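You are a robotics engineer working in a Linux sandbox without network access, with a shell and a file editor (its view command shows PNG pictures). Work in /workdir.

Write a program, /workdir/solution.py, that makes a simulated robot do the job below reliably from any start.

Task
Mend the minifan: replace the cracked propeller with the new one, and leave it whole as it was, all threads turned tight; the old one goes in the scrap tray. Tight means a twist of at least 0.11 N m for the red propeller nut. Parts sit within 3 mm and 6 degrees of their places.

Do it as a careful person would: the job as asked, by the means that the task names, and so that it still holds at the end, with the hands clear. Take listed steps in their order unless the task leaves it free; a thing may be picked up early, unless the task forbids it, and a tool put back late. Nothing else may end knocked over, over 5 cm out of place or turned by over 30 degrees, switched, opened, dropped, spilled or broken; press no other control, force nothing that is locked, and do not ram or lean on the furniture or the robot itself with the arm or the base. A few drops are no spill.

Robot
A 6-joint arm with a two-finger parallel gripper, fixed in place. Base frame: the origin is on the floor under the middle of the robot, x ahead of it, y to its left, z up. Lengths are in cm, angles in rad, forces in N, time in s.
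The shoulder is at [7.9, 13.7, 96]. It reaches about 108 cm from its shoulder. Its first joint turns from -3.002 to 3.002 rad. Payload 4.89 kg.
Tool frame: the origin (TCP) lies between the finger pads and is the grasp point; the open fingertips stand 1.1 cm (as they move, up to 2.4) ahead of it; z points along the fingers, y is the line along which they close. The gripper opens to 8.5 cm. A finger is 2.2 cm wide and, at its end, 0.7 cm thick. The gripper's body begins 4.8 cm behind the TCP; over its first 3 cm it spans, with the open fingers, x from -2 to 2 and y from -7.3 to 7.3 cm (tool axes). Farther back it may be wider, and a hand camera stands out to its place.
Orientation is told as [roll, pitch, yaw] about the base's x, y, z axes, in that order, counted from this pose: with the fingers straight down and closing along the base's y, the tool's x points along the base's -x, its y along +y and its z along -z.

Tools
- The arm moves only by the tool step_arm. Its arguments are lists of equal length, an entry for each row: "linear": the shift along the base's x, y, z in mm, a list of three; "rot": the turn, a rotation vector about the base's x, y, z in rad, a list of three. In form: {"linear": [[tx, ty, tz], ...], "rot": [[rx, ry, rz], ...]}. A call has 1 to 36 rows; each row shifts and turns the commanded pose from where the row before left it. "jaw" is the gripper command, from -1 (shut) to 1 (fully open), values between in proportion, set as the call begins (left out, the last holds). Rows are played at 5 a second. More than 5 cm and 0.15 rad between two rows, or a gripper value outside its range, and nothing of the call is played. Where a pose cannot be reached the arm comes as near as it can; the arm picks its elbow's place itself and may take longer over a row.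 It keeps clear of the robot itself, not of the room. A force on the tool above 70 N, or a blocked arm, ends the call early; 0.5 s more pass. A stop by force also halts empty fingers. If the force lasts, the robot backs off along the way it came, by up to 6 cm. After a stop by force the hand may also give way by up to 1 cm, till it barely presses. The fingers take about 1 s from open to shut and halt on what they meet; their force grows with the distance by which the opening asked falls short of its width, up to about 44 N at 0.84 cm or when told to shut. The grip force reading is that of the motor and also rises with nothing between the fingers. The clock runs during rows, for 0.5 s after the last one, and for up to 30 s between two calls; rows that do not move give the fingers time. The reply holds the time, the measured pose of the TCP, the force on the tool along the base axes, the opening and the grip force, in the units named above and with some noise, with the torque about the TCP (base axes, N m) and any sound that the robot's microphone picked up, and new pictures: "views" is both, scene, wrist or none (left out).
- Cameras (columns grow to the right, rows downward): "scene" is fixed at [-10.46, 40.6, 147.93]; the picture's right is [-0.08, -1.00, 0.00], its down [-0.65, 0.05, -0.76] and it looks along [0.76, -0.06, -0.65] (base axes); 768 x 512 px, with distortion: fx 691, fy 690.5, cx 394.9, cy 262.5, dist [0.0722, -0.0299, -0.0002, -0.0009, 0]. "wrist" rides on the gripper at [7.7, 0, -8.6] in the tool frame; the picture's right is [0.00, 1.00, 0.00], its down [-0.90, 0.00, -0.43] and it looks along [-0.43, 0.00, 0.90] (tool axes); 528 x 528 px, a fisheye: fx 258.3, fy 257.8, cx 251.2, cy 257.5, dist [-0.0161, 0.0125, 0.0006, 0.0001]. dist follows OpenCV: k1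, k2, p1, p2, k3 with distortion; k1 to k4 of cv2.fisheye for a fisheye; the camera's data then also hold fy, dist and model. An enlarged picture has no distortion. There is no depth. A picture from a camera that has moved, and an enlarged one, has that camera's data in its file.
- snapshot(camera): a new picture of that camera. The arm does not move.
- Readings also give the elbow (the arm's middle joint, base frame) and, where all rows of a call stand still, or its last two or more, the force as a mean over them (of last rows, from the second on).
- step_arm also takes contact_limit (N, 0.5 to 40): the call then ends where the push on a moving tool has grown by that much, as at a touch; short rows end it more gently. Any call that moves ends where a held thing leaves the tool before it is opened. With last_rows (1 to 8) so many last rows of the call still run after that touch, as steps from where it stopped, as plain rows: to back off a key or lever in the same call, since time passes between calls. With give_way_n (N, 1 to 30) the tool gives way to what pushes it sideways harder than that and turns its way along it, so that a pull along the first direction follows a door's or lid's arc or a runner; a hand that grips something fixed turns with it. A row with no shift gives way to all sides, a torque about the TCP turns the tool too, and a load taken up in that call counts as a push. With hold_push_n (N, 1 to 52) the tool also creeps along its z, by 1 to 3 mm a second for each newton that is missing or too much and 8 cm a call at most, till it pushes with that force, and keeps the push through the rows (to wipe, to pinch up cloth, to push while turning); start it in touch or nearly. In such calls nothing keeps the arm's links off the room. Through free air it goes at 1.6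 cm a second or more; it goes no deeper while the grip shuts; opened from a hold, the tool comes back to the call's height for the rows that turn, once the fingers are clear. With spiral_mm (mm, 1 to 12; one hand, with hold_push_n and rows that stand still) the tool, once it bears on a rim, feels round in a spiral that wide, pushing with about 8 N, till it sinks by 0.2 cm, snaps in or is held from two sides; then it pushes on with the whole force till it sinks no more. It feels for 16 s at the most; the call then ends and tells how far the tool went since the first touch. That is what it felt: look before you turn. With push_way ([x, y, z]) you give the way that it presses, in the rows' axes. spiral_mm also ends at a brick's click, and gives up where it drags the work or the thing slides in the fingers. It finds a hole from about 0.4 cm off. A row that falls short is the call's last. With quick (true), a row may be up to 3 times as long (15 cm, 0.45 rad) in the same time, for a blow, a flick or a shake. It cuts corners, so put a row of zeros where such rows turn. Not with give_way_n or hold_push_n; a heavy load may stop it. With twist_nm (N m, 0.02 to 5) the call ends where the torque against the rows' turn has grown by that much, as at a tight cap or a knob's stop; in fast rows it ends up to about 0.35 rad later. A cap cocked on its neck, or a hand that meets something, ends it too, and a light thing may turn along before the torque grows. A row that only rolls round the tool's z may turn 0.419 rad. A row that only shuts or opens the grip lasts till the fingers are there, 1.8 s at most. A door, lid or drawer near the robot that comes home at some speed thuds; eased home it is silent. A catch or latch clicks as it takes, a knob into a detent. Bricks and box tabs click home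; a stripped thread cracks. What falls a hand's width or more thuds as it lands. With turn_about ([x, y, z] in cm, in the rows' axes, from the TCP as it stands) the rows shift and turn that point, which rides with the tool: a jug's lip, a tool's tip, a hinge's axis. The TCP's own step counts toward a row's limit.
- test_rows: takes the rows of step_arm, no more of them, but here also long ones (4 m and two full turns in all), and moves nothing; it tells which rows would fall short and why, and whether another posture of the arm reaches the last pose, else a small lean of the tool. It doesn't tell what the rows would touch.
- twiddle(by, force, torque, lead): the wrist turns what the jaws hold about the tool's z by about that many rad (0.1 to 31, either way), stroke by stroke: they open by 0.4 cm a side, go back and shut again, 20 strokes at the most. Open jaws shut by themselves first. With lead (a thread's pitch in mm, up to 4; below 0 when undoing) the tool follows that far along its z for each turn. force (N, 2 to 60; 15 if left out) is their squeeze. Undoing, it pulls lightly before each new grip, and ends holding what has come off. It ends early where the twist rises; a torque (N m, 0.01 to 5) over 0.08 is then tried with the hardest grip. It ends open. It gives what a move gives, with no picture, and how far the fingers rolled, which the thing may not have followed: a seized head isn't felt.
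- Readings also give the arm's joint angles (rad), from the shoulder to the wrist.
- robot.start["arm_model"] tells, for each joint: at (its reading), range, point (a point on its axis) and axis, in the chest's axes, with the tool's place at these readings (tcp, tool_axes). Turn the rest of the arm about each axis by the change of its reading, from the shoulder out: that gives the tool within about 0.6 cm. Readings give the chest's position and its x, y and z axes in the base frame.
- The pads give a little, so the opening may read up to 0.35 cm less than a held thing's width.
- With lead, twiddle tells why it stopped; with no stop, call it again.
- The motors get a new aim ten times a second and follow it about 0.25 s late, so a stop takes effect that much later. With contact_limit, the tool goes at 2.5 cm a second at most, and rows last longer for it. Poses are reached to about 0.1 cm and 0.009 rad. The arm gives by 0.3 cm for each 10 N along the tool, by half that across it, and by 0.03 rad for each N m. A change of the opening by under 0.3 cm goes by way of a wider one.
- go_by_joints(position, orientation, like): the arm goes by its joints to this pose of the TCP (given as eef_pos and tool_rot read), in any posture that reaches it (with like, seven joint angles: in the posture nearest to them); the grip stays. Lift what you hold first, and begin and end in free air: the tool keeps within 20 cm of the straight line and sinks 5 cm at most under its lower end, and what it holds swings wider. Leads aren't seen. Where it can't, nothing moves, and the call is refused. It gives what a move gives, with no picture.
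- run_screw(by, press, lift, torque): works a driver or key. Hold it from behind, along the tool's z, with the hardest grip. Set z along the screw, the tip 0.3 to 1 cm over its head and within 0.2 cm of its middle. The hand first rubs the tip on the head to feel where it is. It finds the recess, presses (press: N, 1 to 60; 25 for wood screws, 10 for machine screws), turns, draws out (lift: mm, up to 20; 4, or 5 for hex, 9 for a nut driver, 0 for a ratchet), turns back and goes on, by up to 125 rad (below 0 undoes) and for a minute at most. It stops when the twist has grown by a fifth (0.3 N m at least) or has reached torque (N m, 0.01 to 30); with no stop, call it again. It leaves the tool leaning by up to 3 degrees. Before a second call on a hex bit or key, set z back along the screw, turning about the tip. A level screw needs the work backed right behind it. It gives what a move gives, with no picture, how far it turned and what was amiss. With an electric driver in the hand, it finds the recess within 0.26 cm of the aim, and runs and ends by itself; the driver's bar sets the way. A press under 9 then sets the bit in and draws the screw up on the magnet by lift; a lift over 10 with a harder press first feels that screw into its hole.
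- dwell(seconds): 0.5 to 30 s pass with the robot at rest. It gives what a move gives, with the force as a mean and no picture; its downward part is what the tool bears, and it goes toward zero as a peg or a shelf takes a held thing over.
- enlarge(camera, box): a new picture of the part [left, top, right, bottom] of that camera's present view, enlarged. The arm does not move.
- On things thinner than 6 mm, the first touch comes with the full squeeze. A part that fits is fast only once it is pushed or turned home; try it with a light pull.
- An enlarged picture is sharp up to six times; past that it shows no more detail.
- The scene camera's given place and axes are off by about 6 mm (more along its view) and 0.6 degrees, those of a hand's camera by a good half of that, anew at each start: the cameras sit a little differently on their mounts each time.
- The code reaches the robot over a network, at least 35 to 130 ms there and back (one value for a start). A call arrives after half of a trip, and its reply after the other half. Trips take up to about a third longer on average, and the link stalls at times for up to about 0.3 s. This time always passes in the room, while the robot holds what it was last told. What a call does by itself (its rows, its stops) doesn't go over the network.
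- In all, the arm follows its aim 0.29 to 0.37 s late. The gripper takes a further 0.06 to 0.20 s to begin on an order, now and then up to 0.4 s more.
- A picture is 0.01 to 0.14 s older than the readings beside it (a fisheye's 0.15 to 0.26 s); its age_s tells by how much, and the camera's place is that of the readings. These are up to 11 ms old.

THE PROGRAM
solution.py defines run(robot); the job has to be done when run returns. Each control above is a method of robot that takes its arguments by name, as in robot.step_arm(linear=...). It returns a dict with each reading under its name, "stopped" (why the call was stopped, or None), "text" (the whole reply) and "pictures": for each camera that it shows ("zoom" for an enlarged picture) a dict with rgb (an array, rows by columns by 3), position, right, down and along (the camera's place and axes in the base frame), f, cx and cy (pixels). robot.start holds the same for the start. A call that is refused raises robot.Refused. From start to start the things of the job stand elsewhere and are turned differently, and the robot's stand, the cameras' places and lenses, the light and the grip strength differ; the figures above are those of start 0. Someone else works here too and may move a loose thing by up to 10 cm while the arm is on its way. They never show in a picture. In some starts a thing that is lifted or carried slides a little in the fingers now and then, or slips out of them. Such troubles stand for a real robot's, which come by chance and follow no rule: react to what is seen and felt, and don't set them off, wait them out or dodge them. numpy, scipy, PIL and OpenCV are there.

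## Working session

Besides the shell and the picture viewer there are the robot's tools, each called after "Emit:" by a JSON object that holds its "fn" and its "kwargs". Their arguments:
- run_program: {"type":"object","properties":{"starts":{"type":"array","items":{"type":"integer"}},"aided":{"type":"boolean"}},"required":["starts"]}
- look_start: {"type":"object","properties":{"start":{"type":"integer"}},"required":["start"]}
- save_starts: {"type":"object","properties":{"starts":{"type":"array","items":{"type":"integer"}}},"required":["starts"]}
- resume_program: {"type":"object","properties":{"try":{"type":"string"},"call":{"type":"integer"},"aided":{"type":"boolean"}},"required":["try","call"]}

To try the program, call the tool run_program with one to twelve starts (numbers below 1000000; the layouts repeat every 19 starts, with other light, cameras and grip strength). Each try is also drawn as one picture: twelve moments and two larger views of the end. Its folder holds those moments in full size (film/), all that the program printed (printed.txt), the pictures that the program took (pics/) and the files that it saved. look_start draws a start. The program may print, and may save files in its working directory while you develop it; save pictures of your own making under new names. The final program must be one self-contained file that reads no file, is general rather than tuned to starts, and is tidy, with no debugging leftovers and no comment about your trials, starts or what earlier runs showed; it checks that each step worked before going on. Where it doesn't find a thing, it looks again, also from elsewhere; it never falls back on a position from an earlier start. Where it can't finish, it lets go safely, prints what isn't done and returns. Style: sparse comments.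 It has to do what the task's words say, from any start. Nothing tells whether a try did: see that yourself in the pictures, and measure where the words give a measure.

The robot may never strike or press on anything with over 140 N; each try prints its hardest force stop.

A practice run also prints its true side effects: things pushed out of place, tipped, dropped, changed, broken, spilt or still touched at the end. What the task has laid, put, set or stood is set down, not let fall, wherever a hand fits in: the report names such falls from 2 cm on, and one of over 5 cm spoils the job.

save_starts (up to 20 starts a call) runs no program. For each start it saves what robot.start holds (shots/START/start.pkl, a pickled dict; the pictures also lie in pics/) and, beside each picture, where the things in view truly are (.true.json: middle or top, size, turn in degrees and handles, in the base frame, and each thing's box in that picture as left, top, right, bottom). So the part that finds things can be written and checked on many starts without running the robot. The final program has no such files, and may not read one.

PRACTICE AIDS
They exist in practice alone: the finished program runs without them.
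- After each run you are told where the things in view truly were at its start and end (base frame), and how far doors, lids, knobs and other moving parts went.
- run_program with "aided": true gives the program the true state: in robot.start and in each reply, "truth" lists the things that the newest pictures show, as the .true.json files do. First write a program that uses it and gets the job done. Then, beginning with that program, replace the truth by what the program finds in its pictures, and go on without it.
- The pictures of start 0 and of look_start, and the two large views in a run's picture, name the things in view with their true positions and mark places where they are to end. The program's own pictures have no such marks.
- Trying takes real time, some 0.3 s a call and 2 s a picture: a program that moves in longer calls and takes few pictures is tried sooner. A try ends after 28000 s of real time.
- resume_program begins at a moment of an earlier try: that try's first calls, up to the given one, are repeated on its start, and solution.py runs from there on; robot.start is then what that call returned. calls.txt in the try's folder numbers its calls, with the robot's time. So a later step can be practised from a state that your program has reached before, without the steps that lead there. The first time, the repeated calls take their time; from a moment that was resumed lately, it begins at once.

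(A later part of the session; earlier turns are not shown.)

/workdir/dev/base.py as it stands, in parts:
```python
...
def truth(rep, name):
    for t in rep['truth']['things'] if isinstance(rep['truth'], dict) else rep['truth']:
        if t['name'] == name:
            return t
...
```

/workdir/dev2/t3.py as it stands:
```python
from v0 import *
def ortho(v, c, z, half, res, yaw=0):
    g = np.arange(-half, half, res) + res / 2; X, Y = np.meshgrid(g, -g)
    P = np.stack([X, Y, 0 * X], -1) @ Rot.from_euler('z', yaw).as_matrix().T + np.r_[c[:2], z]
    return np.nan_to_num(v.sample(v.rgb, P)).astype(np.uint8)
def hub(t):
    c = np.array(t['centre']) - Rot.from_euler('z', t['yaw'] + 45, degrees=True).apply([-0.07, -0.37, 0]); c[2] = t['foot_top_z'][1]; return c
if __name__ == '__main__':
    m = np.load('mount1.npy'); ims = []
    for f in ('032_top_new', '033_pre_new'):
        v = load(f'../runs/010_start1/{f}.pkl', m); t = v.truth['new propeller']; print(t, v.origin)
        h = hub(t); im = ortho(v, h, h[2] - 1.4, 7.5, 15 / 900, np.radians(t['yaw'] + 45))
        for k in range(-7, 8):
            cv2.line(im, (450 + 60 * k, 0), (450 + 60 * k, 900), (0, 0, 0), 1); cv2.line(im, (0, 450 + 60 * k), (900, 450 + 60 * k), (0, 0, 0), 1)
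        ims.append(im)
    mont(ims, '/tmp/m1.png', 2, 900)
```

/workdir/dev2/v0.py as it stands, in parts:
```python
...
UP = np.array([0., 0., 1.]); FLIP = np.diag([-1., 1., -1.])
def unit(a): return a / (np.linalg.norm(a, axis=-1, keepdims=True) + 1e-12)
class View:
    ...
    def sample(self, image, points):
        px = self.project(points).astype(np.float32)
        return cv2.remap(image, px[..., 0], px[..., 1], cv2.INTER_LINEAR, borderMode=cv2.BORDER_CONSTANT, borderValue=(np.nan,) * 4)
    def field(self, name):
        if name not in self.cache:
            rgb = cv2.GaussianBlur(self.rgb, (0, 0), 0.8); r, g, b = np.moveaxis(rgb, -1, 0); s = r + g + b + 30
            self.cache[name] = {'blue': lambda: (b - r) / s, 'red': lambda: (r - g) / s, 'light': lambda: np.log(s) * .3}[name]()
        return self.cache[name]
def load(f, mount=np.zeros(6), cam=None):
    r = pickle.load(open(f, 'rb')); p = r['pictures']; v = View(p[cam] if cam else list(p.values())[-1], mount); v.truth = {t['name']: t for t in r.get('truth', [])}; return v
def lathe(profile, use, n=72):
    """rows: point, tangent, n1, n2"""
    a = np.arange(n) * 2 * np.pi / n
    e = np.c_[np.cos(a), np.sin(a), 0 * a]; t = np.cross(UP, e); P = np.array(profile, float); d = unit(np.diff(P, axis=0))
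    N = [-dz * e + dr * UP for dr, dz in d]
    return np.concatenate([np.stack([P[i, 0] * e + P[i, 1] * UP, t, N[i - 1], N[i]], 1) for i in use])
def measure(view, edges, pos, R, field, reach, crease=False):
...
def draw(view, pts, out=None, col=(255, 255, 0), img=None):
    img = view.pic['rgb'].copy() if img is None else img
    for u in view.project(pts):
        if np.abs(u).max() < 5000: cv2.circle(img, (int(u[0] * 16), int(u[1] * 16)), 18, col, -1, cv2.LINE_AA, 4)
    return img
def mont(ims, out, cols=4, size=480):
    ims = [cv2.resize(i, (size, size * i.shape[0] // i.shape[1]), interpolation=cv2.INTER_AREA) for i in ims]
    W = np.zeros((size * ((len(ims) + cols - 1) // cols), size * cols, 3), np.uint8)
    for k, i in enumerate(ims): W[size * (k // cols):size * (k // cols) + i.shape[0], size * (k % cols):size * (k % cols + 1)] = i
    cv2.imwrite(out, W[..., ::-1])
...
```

View /tmp/m1.png

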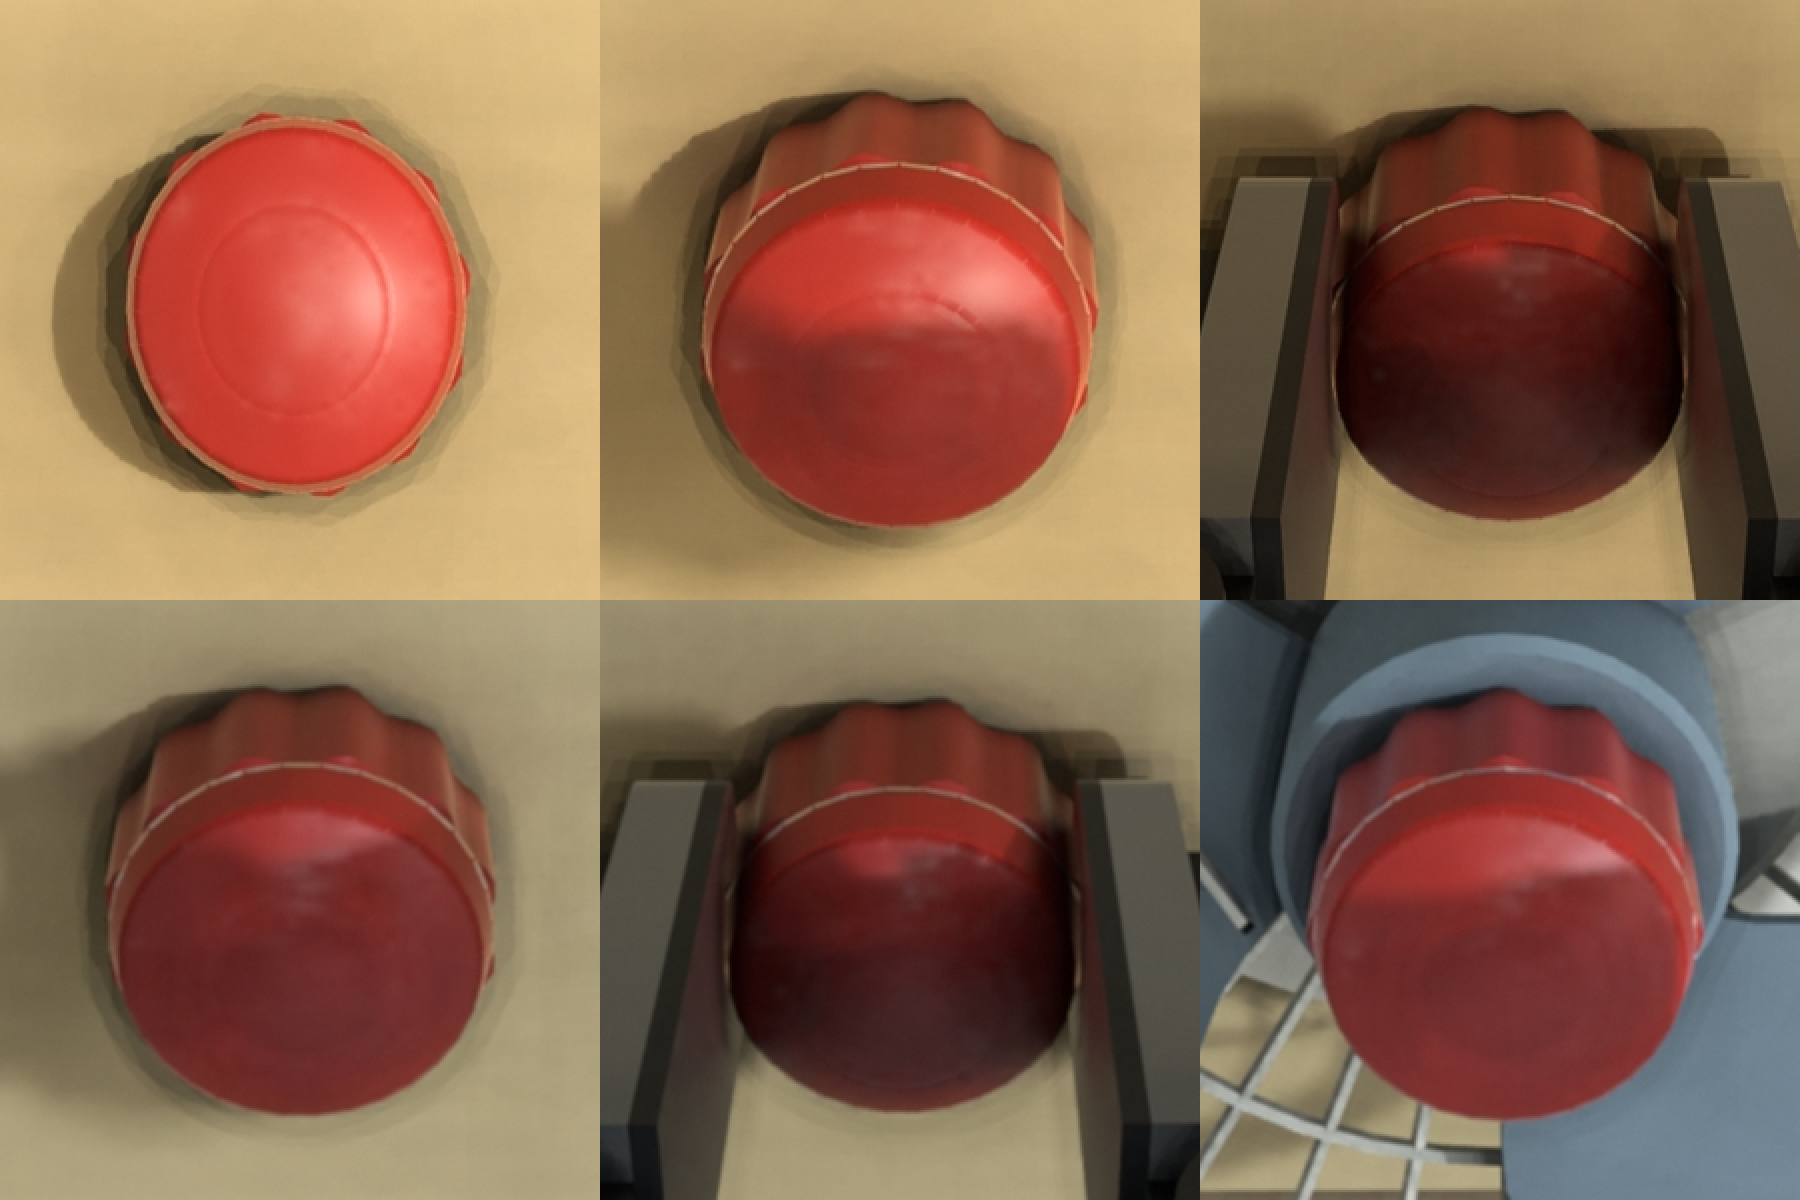

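```bash
cd /workdir/dev2; cat > t6.py <<'E'
from v0 import *
from t3 import hub
def circles(G, prof, use, field, crease=False, reaches=(.3,.2,.12,.1,.08), zs=.03, fix=(), thr=.02):
    prof=np.array(prof,float); n=len(use)
    for reach in reaches:
        J=[];y=[];W=[]
        for gi,(V,c) in enumerate(G):
            for v in V:
                for k,i in enumerate(use):
                    p,m,off,w=measure(v,lathe(prof,[i]),c,np.eye(3),field,reach,crease)
                    j=np.zeros((len(p),2*n+3*len(G))); j[:,2*k]=(unit((p-c)*[1,1,0])*m).sum(1); j[:,2*k+1]=m[:,2]; j[:,2*n+3*gi:2*n+3*gi+3]=m
                    J.append(j);y.append(off);W.append(w>thr)
        J=np.vstack(J);y=np.concatenate(y);W=np.concatenate(W); x=np.zeros(J.shape[1])
        pr=np.r_[[.3]*(2*n),[.2,.2,1e-3]*len(G)]; pr[list(fix)]=1e-4
        for it in range(8):
            r=y-J@x; w=W/(1+(r/(reach/(3 if it else .3)))**2)**2/.04**2
            x=np.linalg.solve(J.T@(J*w[:,None])+np.diag(1/pr**2),J.T@(w*y))
        prof[use]+=x[:2*n].reshape(-1,2)
        for gi,g in enumerate(G): g[1]=g[1]+x[2*n+3*gi:][:3]
    print(prof.round(3).tolist(),np.median(abs(r[W])).round(4),[g[1].round(2).tolist() for g in G])
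    return prof
def grp(st,fs,name,z=None):
    V=[load(f'../runs/010_start{st}/{f}.pkl',np.load(f'mount{st}.npy')) for f in fs]; t=V[0].truth[name]
    c=hub(t) if name.endswith(' propeller') else np.r_[t['centre'][:2],t['foot_top_z'][1]]
    if z: c[2]=z
    print(c.round(2),end=' '); return [V,c+[0,-.07,0]]
if __name__=='__main__':
    N='red propeller nut'
    G=[grp(1,['057_top_red','058_pre_red'],N),grp(1,['017_top_red','018_pre_red'],N),grp(2,['017_top_red','018_pre_red'],N),grp(2,['044_pre_red'],N)]
    P=circles(G,[(0,0),(1.15,-.25),(1.25,-.75),(1.27,-1.9),(0,-1.9)],[1,2,3],'red',fix=[5])
    P2=circles(G,P,[1,2],'light',True,(.12,.08,.06),thr=.01)
    ims=[draw(v,measure(v,lathe(P,[1,2,3]),g[1],np.eye(3),'red',.1,True)[0]) for g in G[:2] for v in g[0]]
    G=[grp(1,['029_shaft','030_shaftwide','031_ov'],'desk minifan'),grp(1,['050_shaft_held','051_shaft_heldw'],'desk minifan'),grp(2,['029_shaft','031_ov'],'desk minifan'),grp(2,['036_shaft_held','037_shaft_heldw'],'desk minifan')]
    def ring(v,c,r,z,col,im): 
        a=np.arange(90)*2*np.pi/90; return draw(v,np.c_[r*np.cos(a),r*np.sin(a),0*a+z]+c,col=col,img=im)
    for g in G:
        for v in g[0][:2]:
            im=None
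            for r,z in ((8.5,0),(3,-4.4),(.7,-3.3),(.3,-.1)): im=ring(v,g[1],r,z,(255,0,0),im)
            ims.append(im)
    mont(ims,'/tmp/m1.png',4,480)
E
python t6.py
```

```text
[36.4 71.9 74.8] [51.3 71.1 85. ] [58.3 64.  85. ] [43.4 64.8 74.8] [[0.0, 0.0], [1.198, -0.15], [1.34, -1.487], [1.211, -1.9], [0.0, -1.9]] 0.0129 [[36.43, 71.86, 74.8], [51.24, 71.0, 85.0], [58.28, 63.97, 85.0], [43.36, 64.72, 74.8]]
[[0.0, 0.0], [1.207, -0.17], [1.368, -1.49], [1.211, -1.9], [0.0, -1.9]] 0.0122 [[36.47, 71.84, 74.8], [51.26, 71.01, 85.0], [58.29, 63.96, 85.0], [43.36, 64.73, 74.8]]
[51.2 71.3 84. ] [51.2 71.3 84. ] [58.3 64.1 84. ] [58.3 64.1 84. ] 
```

View /tmp/m1.png

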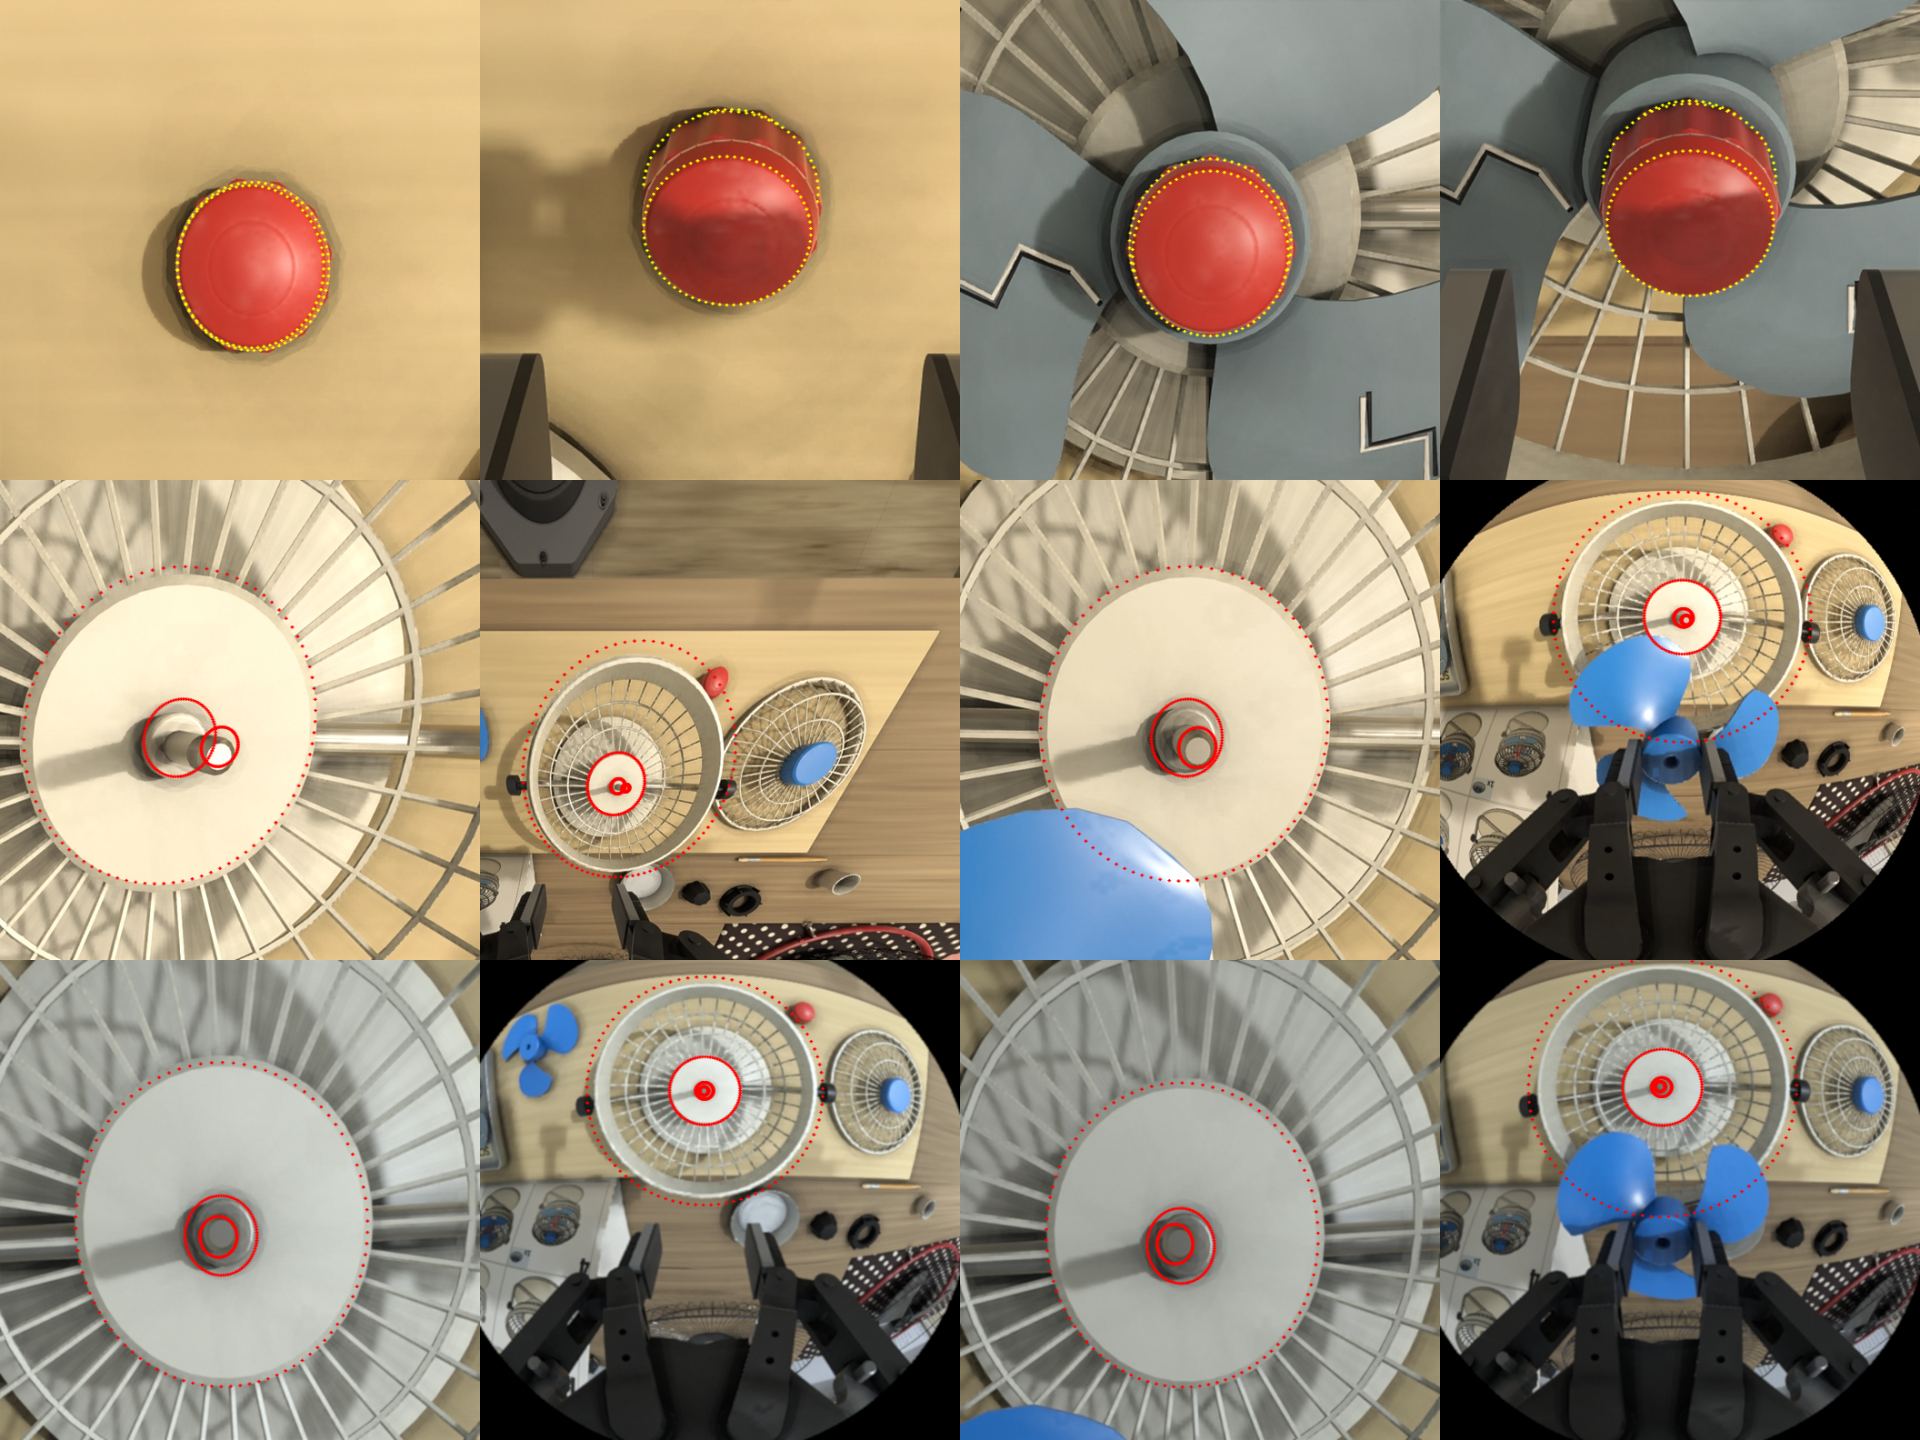

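```bash
cd /workdir/dev2; python - <<'E'
from v0 import *
ims=[]
for f in ('010_start1/023_top_cracked','010_start1/024_pre_cracked','010_start1/021_trayview','010_start2/055_fan_held','010_start2/056_guard_aim','010_start2/057_guard_seated'):
    v=load(f'../runs/{f}.pkl'); a=v.pic['rgb']
    if 'trayview' in f: a=a[170:350,348:528]
    ims.append(cv2.resize(a,(640,640),interpolation=cv2.INTER_CUBIC))
mont(ims,'/tmp/m1.png',3,640)
E
```

```text
(no output)
```

View /tmp/m1.png

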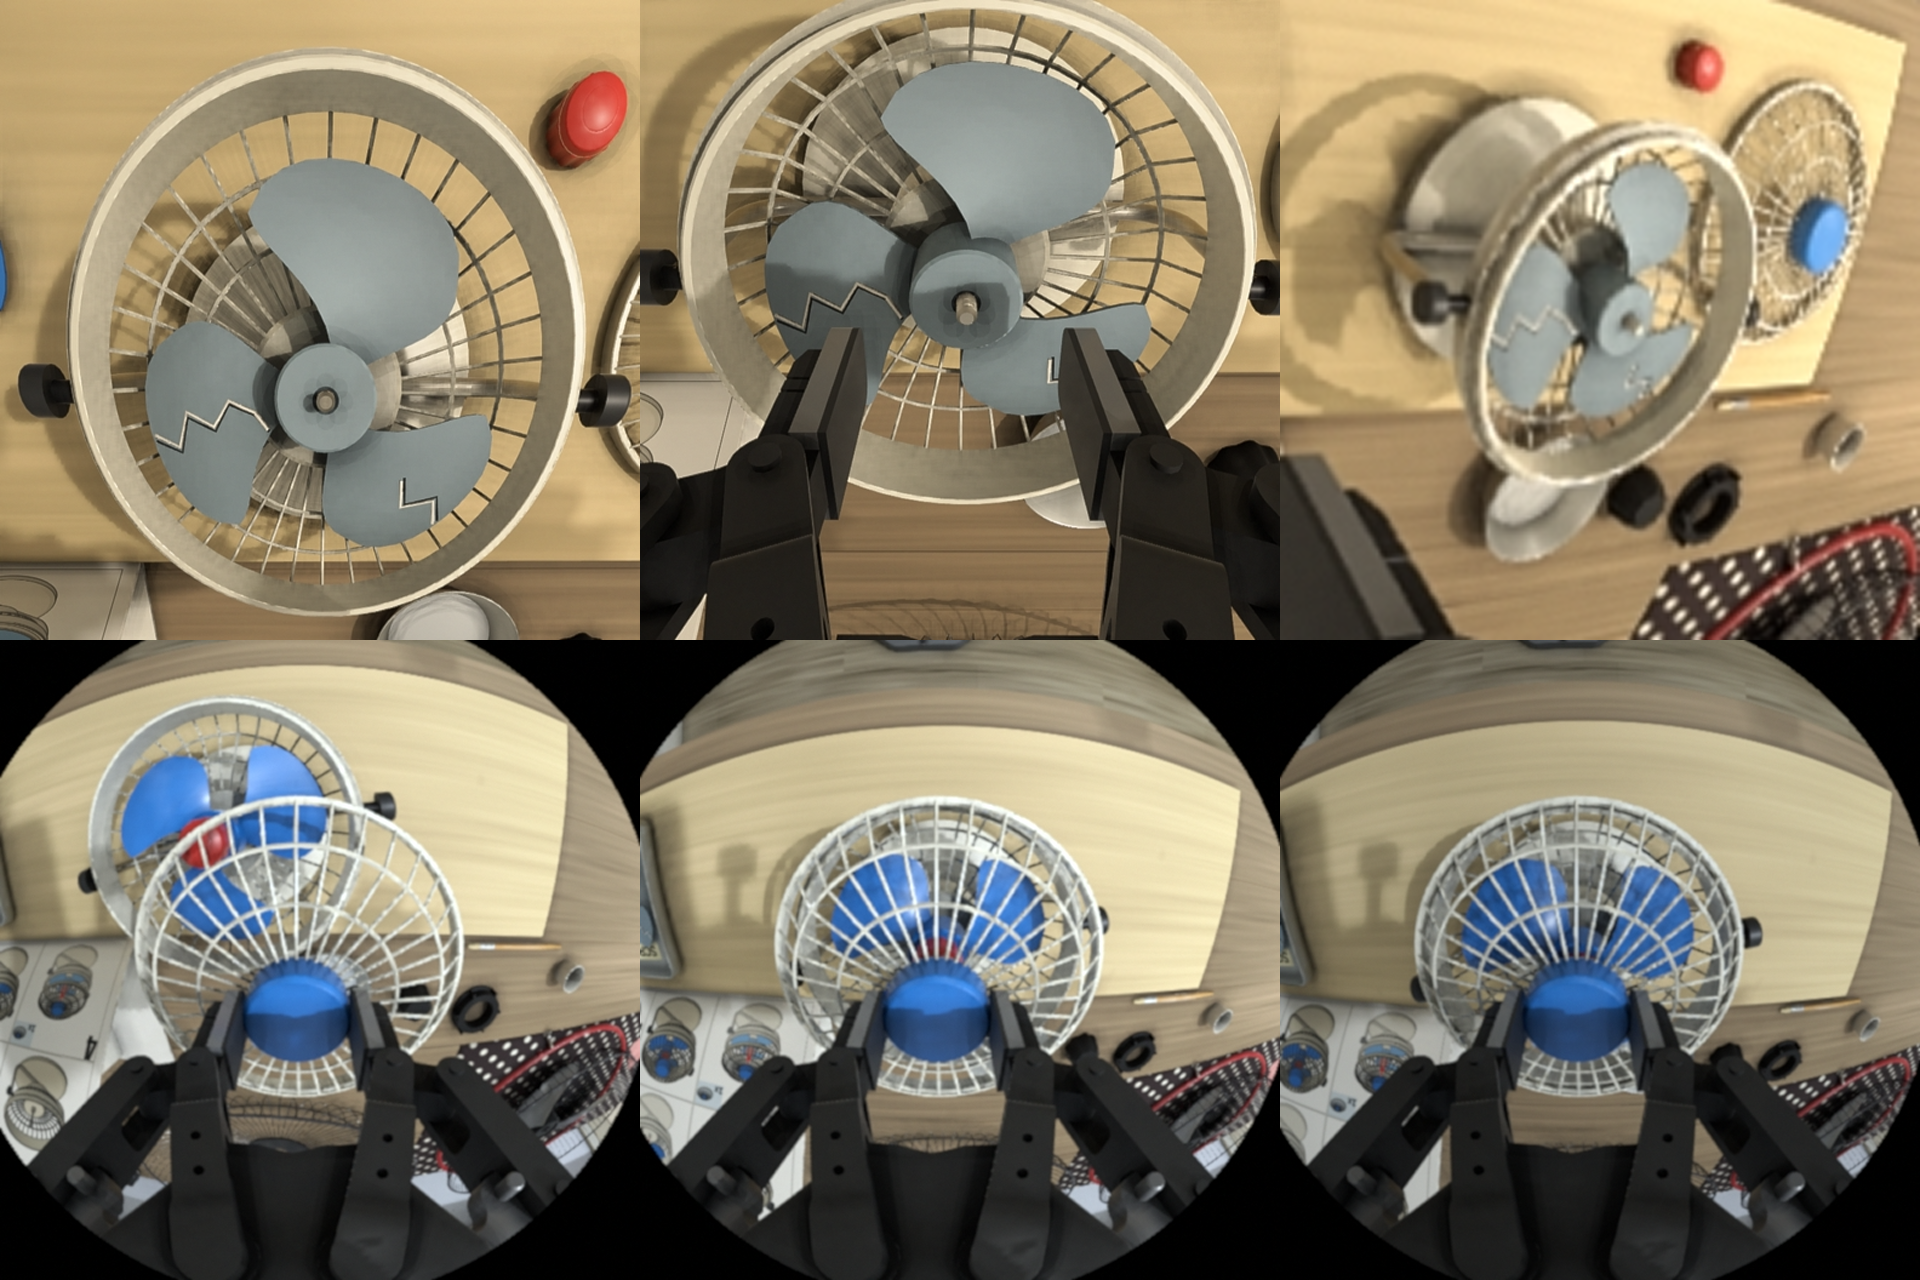

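```bash
cd /workdir/dev2; cat > t7.py <<'E'
from t6 import *
F='desk minifan'
G=[grp(1,['016_ov','017_top_red','021_trayview'][:1],F,84) if 0 else grp(1,['021_trayview','023_top_cracked','024_pre_cracked'],F,84),grp(1,['030_shaftwide','031_ov','037_lost','051_shaft_heldw','055_newseatedw'],F,84),grp(2,['021_trayview','023_top_cracked','024_pre_cracked'],F,84),grp(2,['030_shaftwide','031_ov','037_shaft_heldw'],F,84)]
prof=[(7.9,-2.5),(7.9,-1),(8.2,-1),(8.2,-3.4),(7.9,-3.4),(7.9,-2.5)]
P=circles(G,prof,[2,4],'blue',reaches=(.5,.4,.3,.2,.2,.15,.15),thr=.015)
P1=circles(G,P,[1],'light',True,reaches=(.2,.15,.15),thr=.015)
ims=[]
for g in G:
    for v in g[0][:3]:
        p,m,off,w=measure(v,lathe(P,[2,4]),g[1],np.eye(3),'blue',.15); ims.append(draw(v,p[w>.015],col=(255,0,0),img=draw(v,p,col=(0,0,255))))
mont(ims,'/tmp/m1.png',4,480)
f=G[1][0][1].field('blue'); g=G[3][0][1].field('blue')
mont([np.dstack([np.clip(128+x*600,0,255)]*3).astype(np.uint8) for x in (f,g,G[0][0][1].field('blue'),G[2][0][2].field('blue'))],'/tmp/m2.png',4,480)
E
python t7.py
```

```text
[51.2 71.3 84. ] [51.2 71.3 84. ] [58.3 64.1 84. ] [58.3 64.1 84. ] [[7.9, -2.5], [7.9, -1.0], [8.447, -1.02], [8.2, -3.4], [7.749, -2.639], [7.9, -2.5]] 0.0152 [[51.22, 71.21, 84.0], [51.21, 71.22, 84.0], [58.23, 64.07, 84.0], [58.05, 63.94, 84.0]]
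[[7.9, -2.5], [7.999, -0.812], [8.447, -1.02], [8.2, -3.4], [7.749, -2.639], [7.9, -2.5]] 0.0221 [[51.34, 71.23, 84.0], [51.25, 71.23, 84.0], [58.24, 64.08, 84.0], [58.22, 64.01, 84.0]]
```

View /tmp/m1.png

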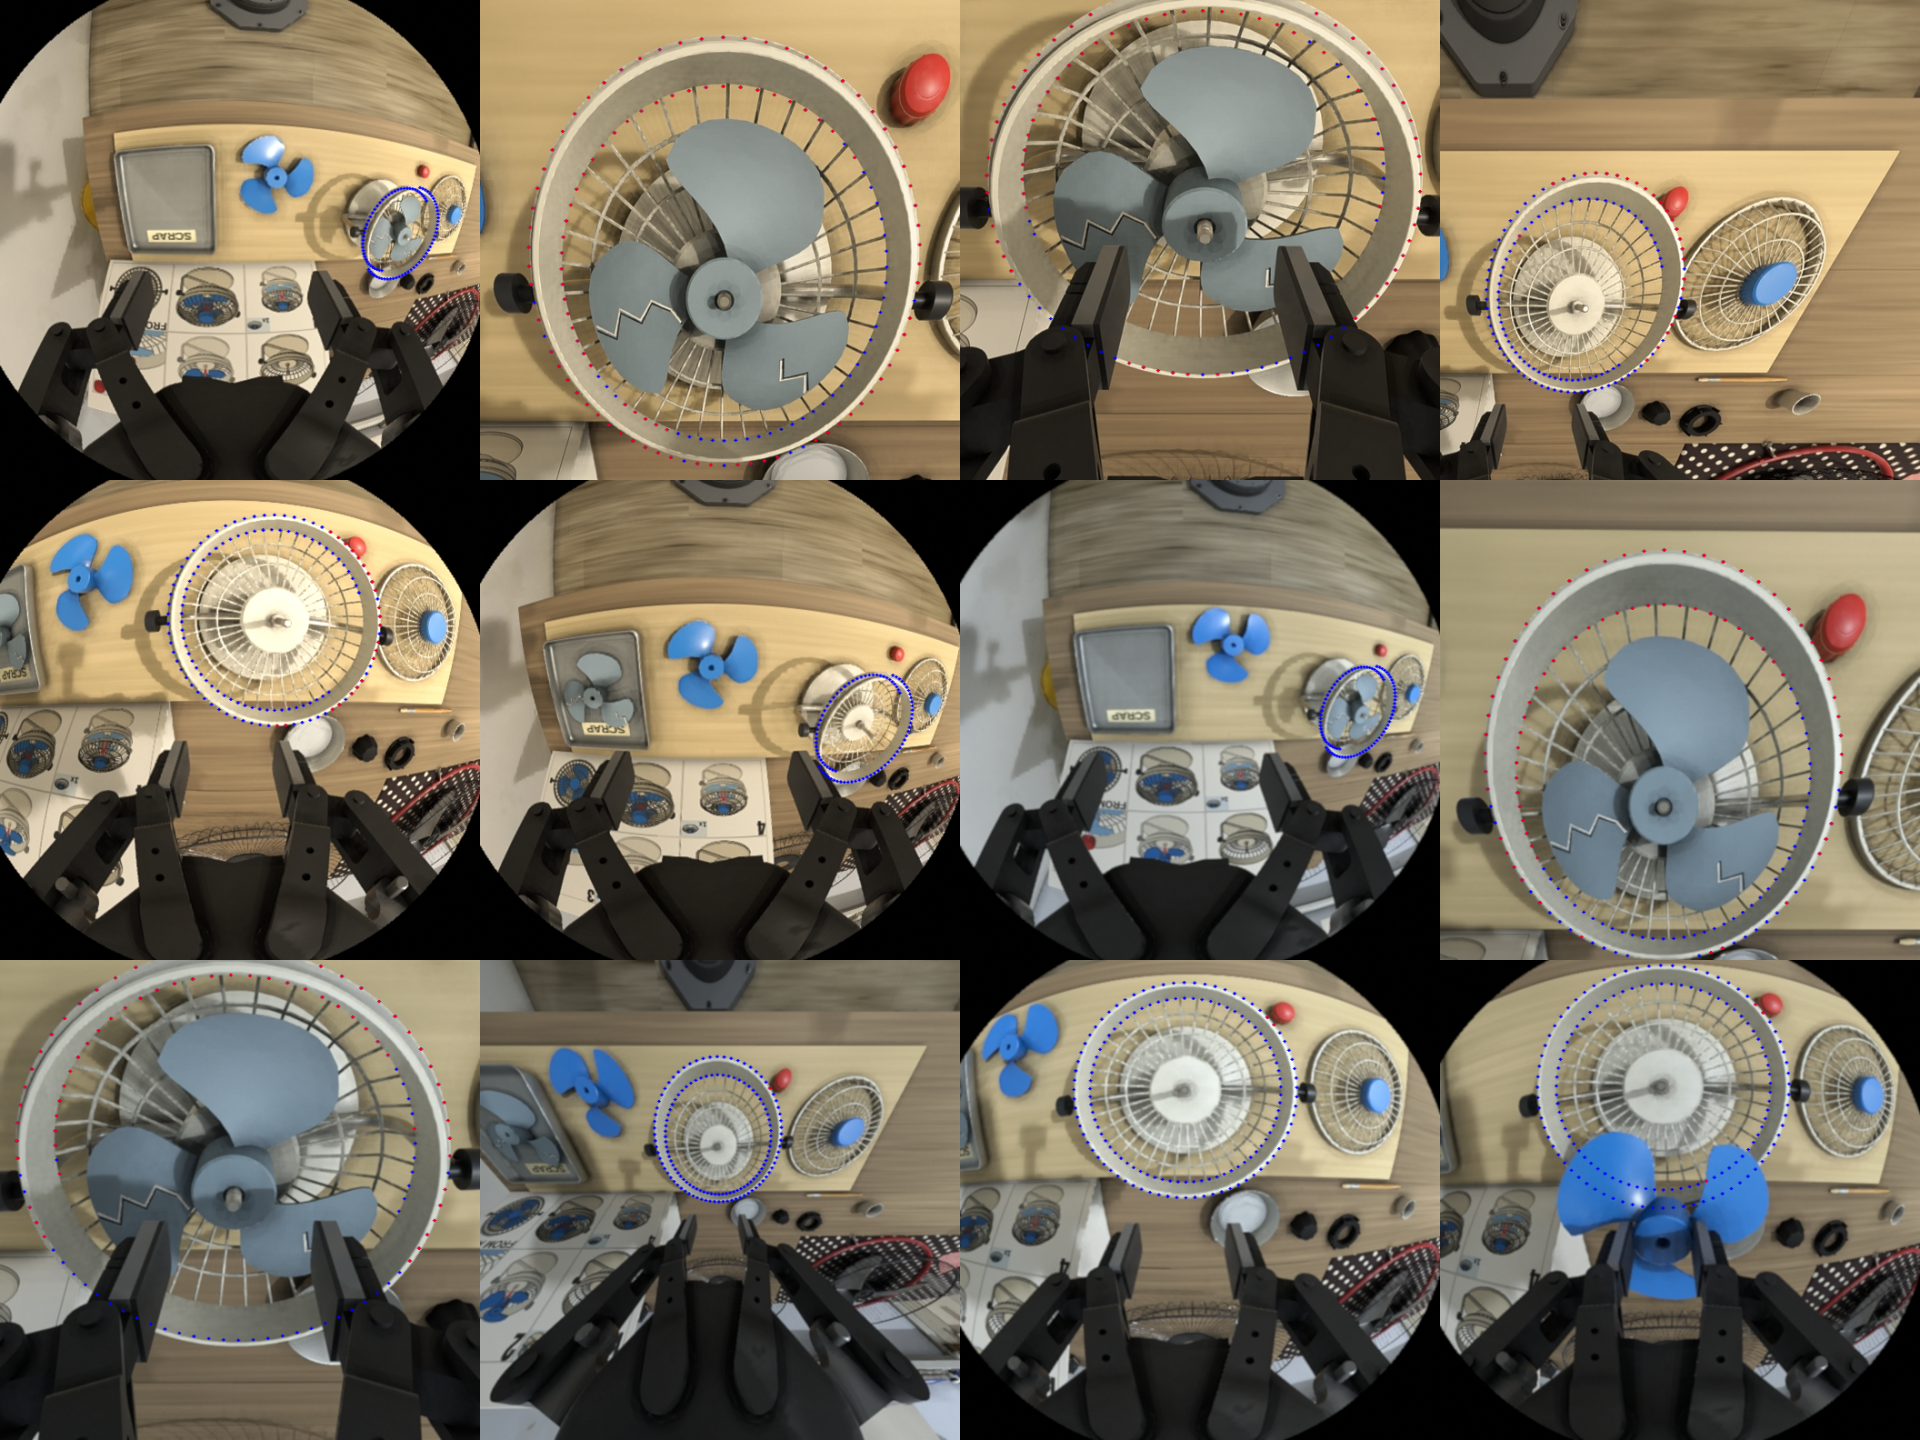

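View /tmp/m2.png

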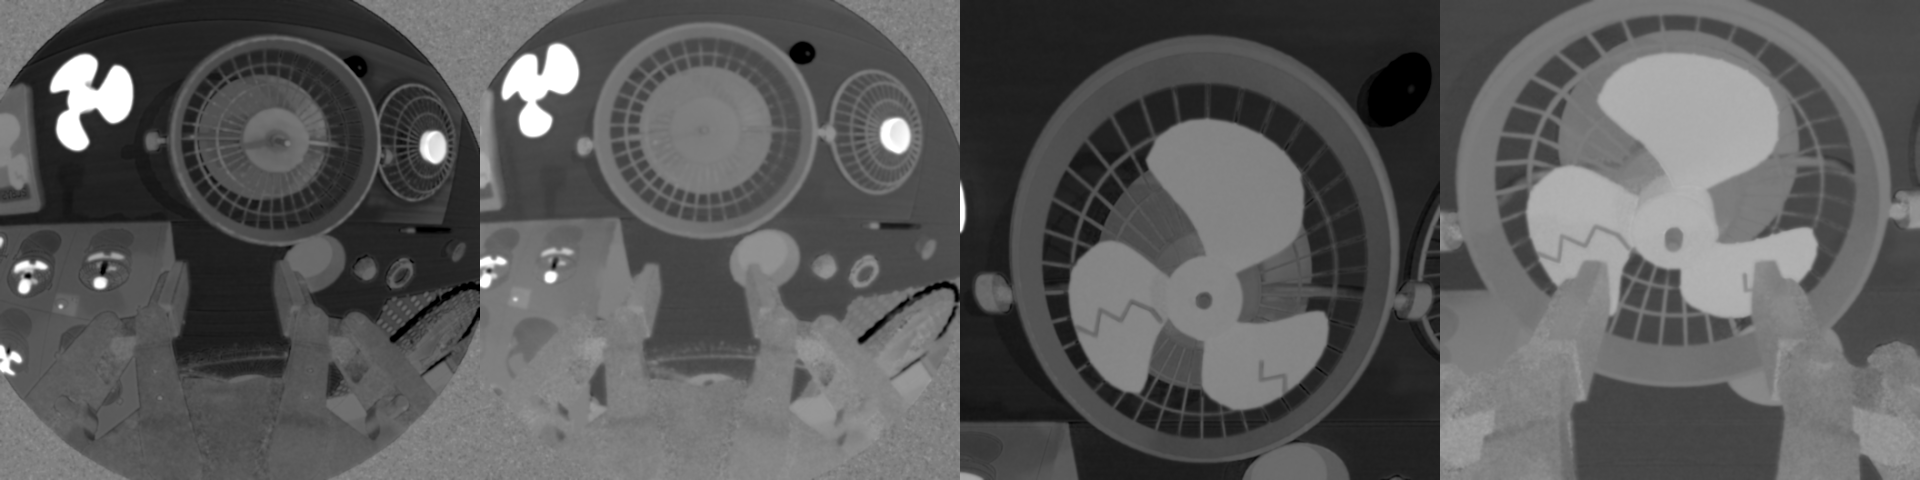

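```bash
cd /workdir/dev2; cat > t8.py <<'E'
from v0 import *
import json
U=np.array([1,-1,0])/2**.5; Vv=np.array([1,1,0])/2**.5
def med(v,P,q=None):
    s=v.sample(v.rgb,P[None])[0]; s=s[np.isfinite(s).all(1)]
    if not len(s): return np.full(3,np.nan)
    if q: s=s[s.sum(1)>np.quantile(s.sum(1),q)]
    return np.median(s,0)
rng=np.random.default_rng(0)
def disc(c,r): a=rng.uniform(0,6.28,200); q=r*np.sqrt(rng.uniform(0,1,200)); return c+np.c_[q*np.cos(a),q*np.sin(a),0*a]
def ch(c): s=c.sum()+30; return '%5.2f %5.2f'%((c[2]-c[0])/s,(c[0]-c[1])/s)
for k in range(19):
  for cam in ('scene','wrist'):
    v=load(f'../shots/{k}/start.pkl',cam=cam); T=json.load(open(f'../shots/{k}/pics/000_scene.true.json')); T=T if isinstance(T,list) else list(T.values())[0]
    T={t['name']:t for t in T}; K=np.r_[T['small wire guard']['centre'][:2],0]
    b=med(v,disc(K-16*U-8*Vv+UP*72.9,4)); tb=med(v,disc(K-18*Vv+UP*72,1.5)); kn=med(v,disc(K+UP*87.2,1)); tr=med(v,disc(K+39*U-4*Vv+UP*73.3,4)); card=med(v,disc(K+UP*85,7),.9)
    g=np.array([215,190,130])/b; g/=g.mean()
    if np.isfinite(b).all(): print(k,cam[0],b.round(),ch(b),'|knob',ch(kn),'| n: table',ch(tb*g),'knob',ch(kn*g),'tray',ch(tr*g),'white',ch(card*g))
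E
python t8.py 2>/dev/null
```

```text
(no output)
```

```bash
cd /workdir/dev2; head -c 600 ../shots/0/pics/000_scene.true.json; echo; python t8.py 2>&1 | tail -5
```

```text
{"time_s": 0.0, "things": [{"name": "new propeller", "centre": [63.4, 45.7, 74.1], "size": [12.7, 12.5, 2.4], "yaw": -34.0, "tilt": 0, "foot_top_z": [72.9, 75.3], "box": [268, 282, 352, 345]}, {"name": "red propeller nut", "centre": [47.7, 60.5, 84.1], "size": [2.6, 2.6, 1.9], "yaw": -45.0, "tilt": 0, "foot_top_z": [83.1, 85.0], "box": [174, 350, 197, 364]}, {"name": "small wire guard", "centre": [47.7, 60.5, 85.0], "size": [17.0, 17.0, 4.4], "yaw": -45.0, "tilt": 0, "foot_top_z": [82.8, 87.2], "box": [110, 303, 257, 414]}, {"name": "cracked propeller", "centre": [47.6, 60.1, 81.9], "size": [1
Traceback (most recent call last):
  File "/workdir/dev2/t8.py", line 15, in <module>
    T={t['name']:t for t in T}; K=np.r_[T['small wire guard']['centre'][:2],0]
                            ^
TypeError: 'float' object is not iterable
```

```bash
cd /workdir/dev2; sed -i "s/T=T if isinstance(T,list) else list(T.values())\[0\]/T=T['things']/" t8.py; python t8.py 2>/dev/null
```

```text
0 w [248. 225. 170.] -0.12  0.03 |knob   nan   nan | n: table -0.16  0.07 knob   nan   nan tray -0.06  0.01 white -0.09  0.03
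1 s [229. 193. 137.] -0.16  0.06 |knob  0.26 -0.13 | n: table -0.15  0.05 knob  0.25 -0.14 tray -0.05  0.00 white -0.09  0.03
1 w [255. 237. 173.] -0.12  0.03 |knob  0.24 -0.13 | n: table -0.19  0.08 knob  0.21 -0.13 tray -0.09  0.03 white -0.09  0.03
2 s [235. 203. 157.] -0.13  0.05 |knob  0.27 -0.12 | n: table -0.14  0.05 knob  0.23 -0.13 tray -0.05  0.00 white -0.09  0.02
2 w [137. 134. 122.] -0.04  0.01 |knob  0.31 -0.15 | n: table -0.20  0.07 knob  0.20 -0.14 tray -0.09  0.02 white -0.12  0.02
3 s [200. 188. 145.] -0.10  0.02 |knob  0.30 -0.14 | n: table -0.15  0.05 knob  0.25 -0.13 tray -0.04  0.00 white -0.09  0.02
3 w [239. 214. 162.] -0.12  0.04 |knob  0.27 -0.13 | n: table -0.16  0.06 knob  0.24 -0.13 tray -0.07  0.02 white -0.07  0.02
4 s [233. 201. 140.] -0.15  0.05 |knob  0.24 -0.12 | n: table -0.15  0.06 knob  0.24 -0.13 tray -0.04  0.00 white -0.07  0.01
4 w [234. 200. 139.] -0.16  0.06 |knob  0.31 -0.17 | n: table -0.16  0.06 knob  0.32 -0.17 tray -0.05  0.01 white -0.05  0.01
5 s [223. 187. 135.] -0.15  0.06 |knob  0.19 -0.10 | n: table -0.14  0.05 knob  0.19 -0.11 tray -0.04  0.00 white -0.12  0.03
5 w [39. 34. 28.] -0.08  0.04 |knob -0.06  0.03 | n: table -0.19  0.06 knob -0.10  0.03 tray -0.10  0.02 white -0.10  0.01
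6 s [203. 191. 141.] -0.11  0.02 |knob  0.24 -0.11 | n: table -0.15  0.05 knob  0.20 -0.10 tray -0.05  0.00 white -0.08  0.03
6 w [227. 199. 143.] -0.14  0.05 |knob  0.32 -0.16 | n: table -0.16  0.06 knob  0.30 -0.17 tray -0.06  0.01 white -0.07  0.02
7 s [196. 177. 133.] -0.12  0.04 |knob -0.04  0.02 | n: table -0.15  0.05 knob -0.08  0.03 tray -0.04  0.00 white -0.08  0.01
7 w [231. 196. 144.] -0.15  0.06 |knob  0.31 -0.15 | n: table -0.16  0.06 knob  0.30 -0.17 tray -0.05  0.01 white -0.06  0.02
8 w [251. 229. 174.] -0.11  0.03 |knob  0.30 -0.15 | n: table -0.16  0.06 knob  0.26 -0.15 tray -0.06  0.01 white -0.07  0.02
9 w [247. 219. 155.] -0.14  0.04 |knob  0.26 -0.13 | n: table -0.15  0.05 knob  0.25 -0.13 tray -0.05  0.01 white -0.09  0.03
10 s [214. 188. 134.] -0.14  0.05 |knob  0.34 -0.17 | n: table -0.15  0.06 knob  0.33 -0.17 tray -0.04  0.00 white -0.05  0.01
10 w [238. 211. 157.] -0.13  0.04 |knob  0.30 -0.14 | n: table -0.16  0.06 knob  0.27 -0.15 tray -0.05  0.00 white -0.05  0.01
12 s [192. 168. 123.] -0.13  0.05 |knob  0.25 -0.12 | n: table -0.14  0.05 knob  0.23 -0.12 tray -0.04  0.00 white -0.08  0.02
12 w [213. 190. 144.] -0.12  0.04 |knob  0.34 -0.16 | n: table -0.15  0.06 knob  0.31 -0.17 tray -0.05  0.00 white -0.06  0.01
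13 s [246. 215. 149.] -0.15  0.05 |knob  0.24 -0.12 | n: table -0.13  0.05 knob  0.24 -0.12 tray -0.05  0.01 white -0.09  0.02
13 w [236. 216. 156.] -0.12  0.03 |knob -0.08  0.03 | n: table -0.20  0.08 knob -0.10  0.04 tray -0.10  0.04 white -0.10  0.03
14 s [228. 220. 174.] -0.08  0.01 |knob  0.30 -0.14 | n: table -0.14  0.05 knob  0.23 -0.13 tray -0.05  0.01 white -0.11  0.03
14 w [255. 255. 218.] -0.05 -0.00 |knob  0.16 -0.09 | n: table -0.20  0.08 knob  0.05 -0.06 tray -0.10  0.03 white -0.13  0.04
15 s [252. 230. 174.] -0.11  0.03 |knob  0.30 -0.14 | n: table -0.15  0.05 knob  0.26 -0.14 tray -0.05  0.01 white -0.08  0.02
15 w [255. 240. 186.] -0.10  0.02 |knob  0.29 -0.15 | n: table -0.18  0.08 knob  0.24 -0.15 tray -0.08  0.03 white -0.10  0.04
16 s [242. 209. 149.] -0.15  0.05 |knob  0.04 -0.05 | n: table -0.15  0.05 knob  0.03 -0.06 tray -0.05  0.00 white -0.13  0.04
16 w [255. 239. 173.] -0.12  0.02 |knob  0.31 -0.16 | n: table -0.17  0.07 knob  0.28 -0.16 tray -0.07  0.02 white -0.07  0.03
17 s [215. 193. 145.] -0.12  0.04 |knob  0.26 -0.12 | n: table -0.14  0.04 knob  0.22 -0.12 tray -0.04  0.00 white -0.12  0.03
17 w [211. 192. 141.] -0.12  0.03 |knob  0.29 -0.15 | n: table -0.16  0.06 knob  0.26 -0.15 tray -0.06  0.01 white -0.06  0.01
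18 s [205. 175. 126.] -0.15  0.06 |knob  0.23 -0.10 | n: table -0.13  0.05 knob  0.22 -0.11 tray -0.04  0.00 white -0.10  0.03
18 w [212. 187. 134.] -0.14  0.05 |knob  0.30 -0.15 | n: table -0.16  0.06 knob  0.29 -0.16 tray -0.05  0.01 white -0.06  0.01
```

```bash
cd /workdir/dev2; cat > t9.py <<'E'
from v0 import *
import json
def ortho(v, c, z, half, res, yaw=0):
    g = np.arange(-half, half, res) + res / 2; X, Y = np.meshgrid(g, -g[len(g)//4:-len(g)//4])
    P = np.stack([X, Y, 0 * X], -1) @ Rot.from_euler('z', yaw).as_matrix().T + np.r_[c[:2], z]
    return np.nan_to_num(v.sample(v.rgb, P))
rows=[]
for f,cam,k in (('../runs/010_start1/002_overview.pkl',None,1),('../runs/010_start2/002_overview.pkl',None,2),('../shots/6/start.pkl','wrist',6),('../shots/12/start.pkl','wrist',12),('../shots/15/start.pkl','wrist',15)):
    v=load(f,cam=cam); T={t['name']:t for t in json.load(open(f'../shots/{k}/pics/000_scene.true.json'))['things']}
    o=ortho(v,T['small wire guard']['centre'],72.9,60,.2,-np.pi/4); r,g,b=np.moveaxis(cv2.GaussianBlur(o,(0,0),1.5),-1,0); s=r+g+b+30
    y=(2*g-r-b)/s
    rows.append(np.hstack([o,np.dstack([np.clip(40+(r-g)/s*2000,0,255)]*3),np.dstack([np.clip(80+y*2000,0,255)]*3)]))
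cv2.imwrite('/tmp/m1.png',np.vstack(rows).astype(np.uint8)[...,::-1])
E
python t9.py
```

```text
(no output)
```

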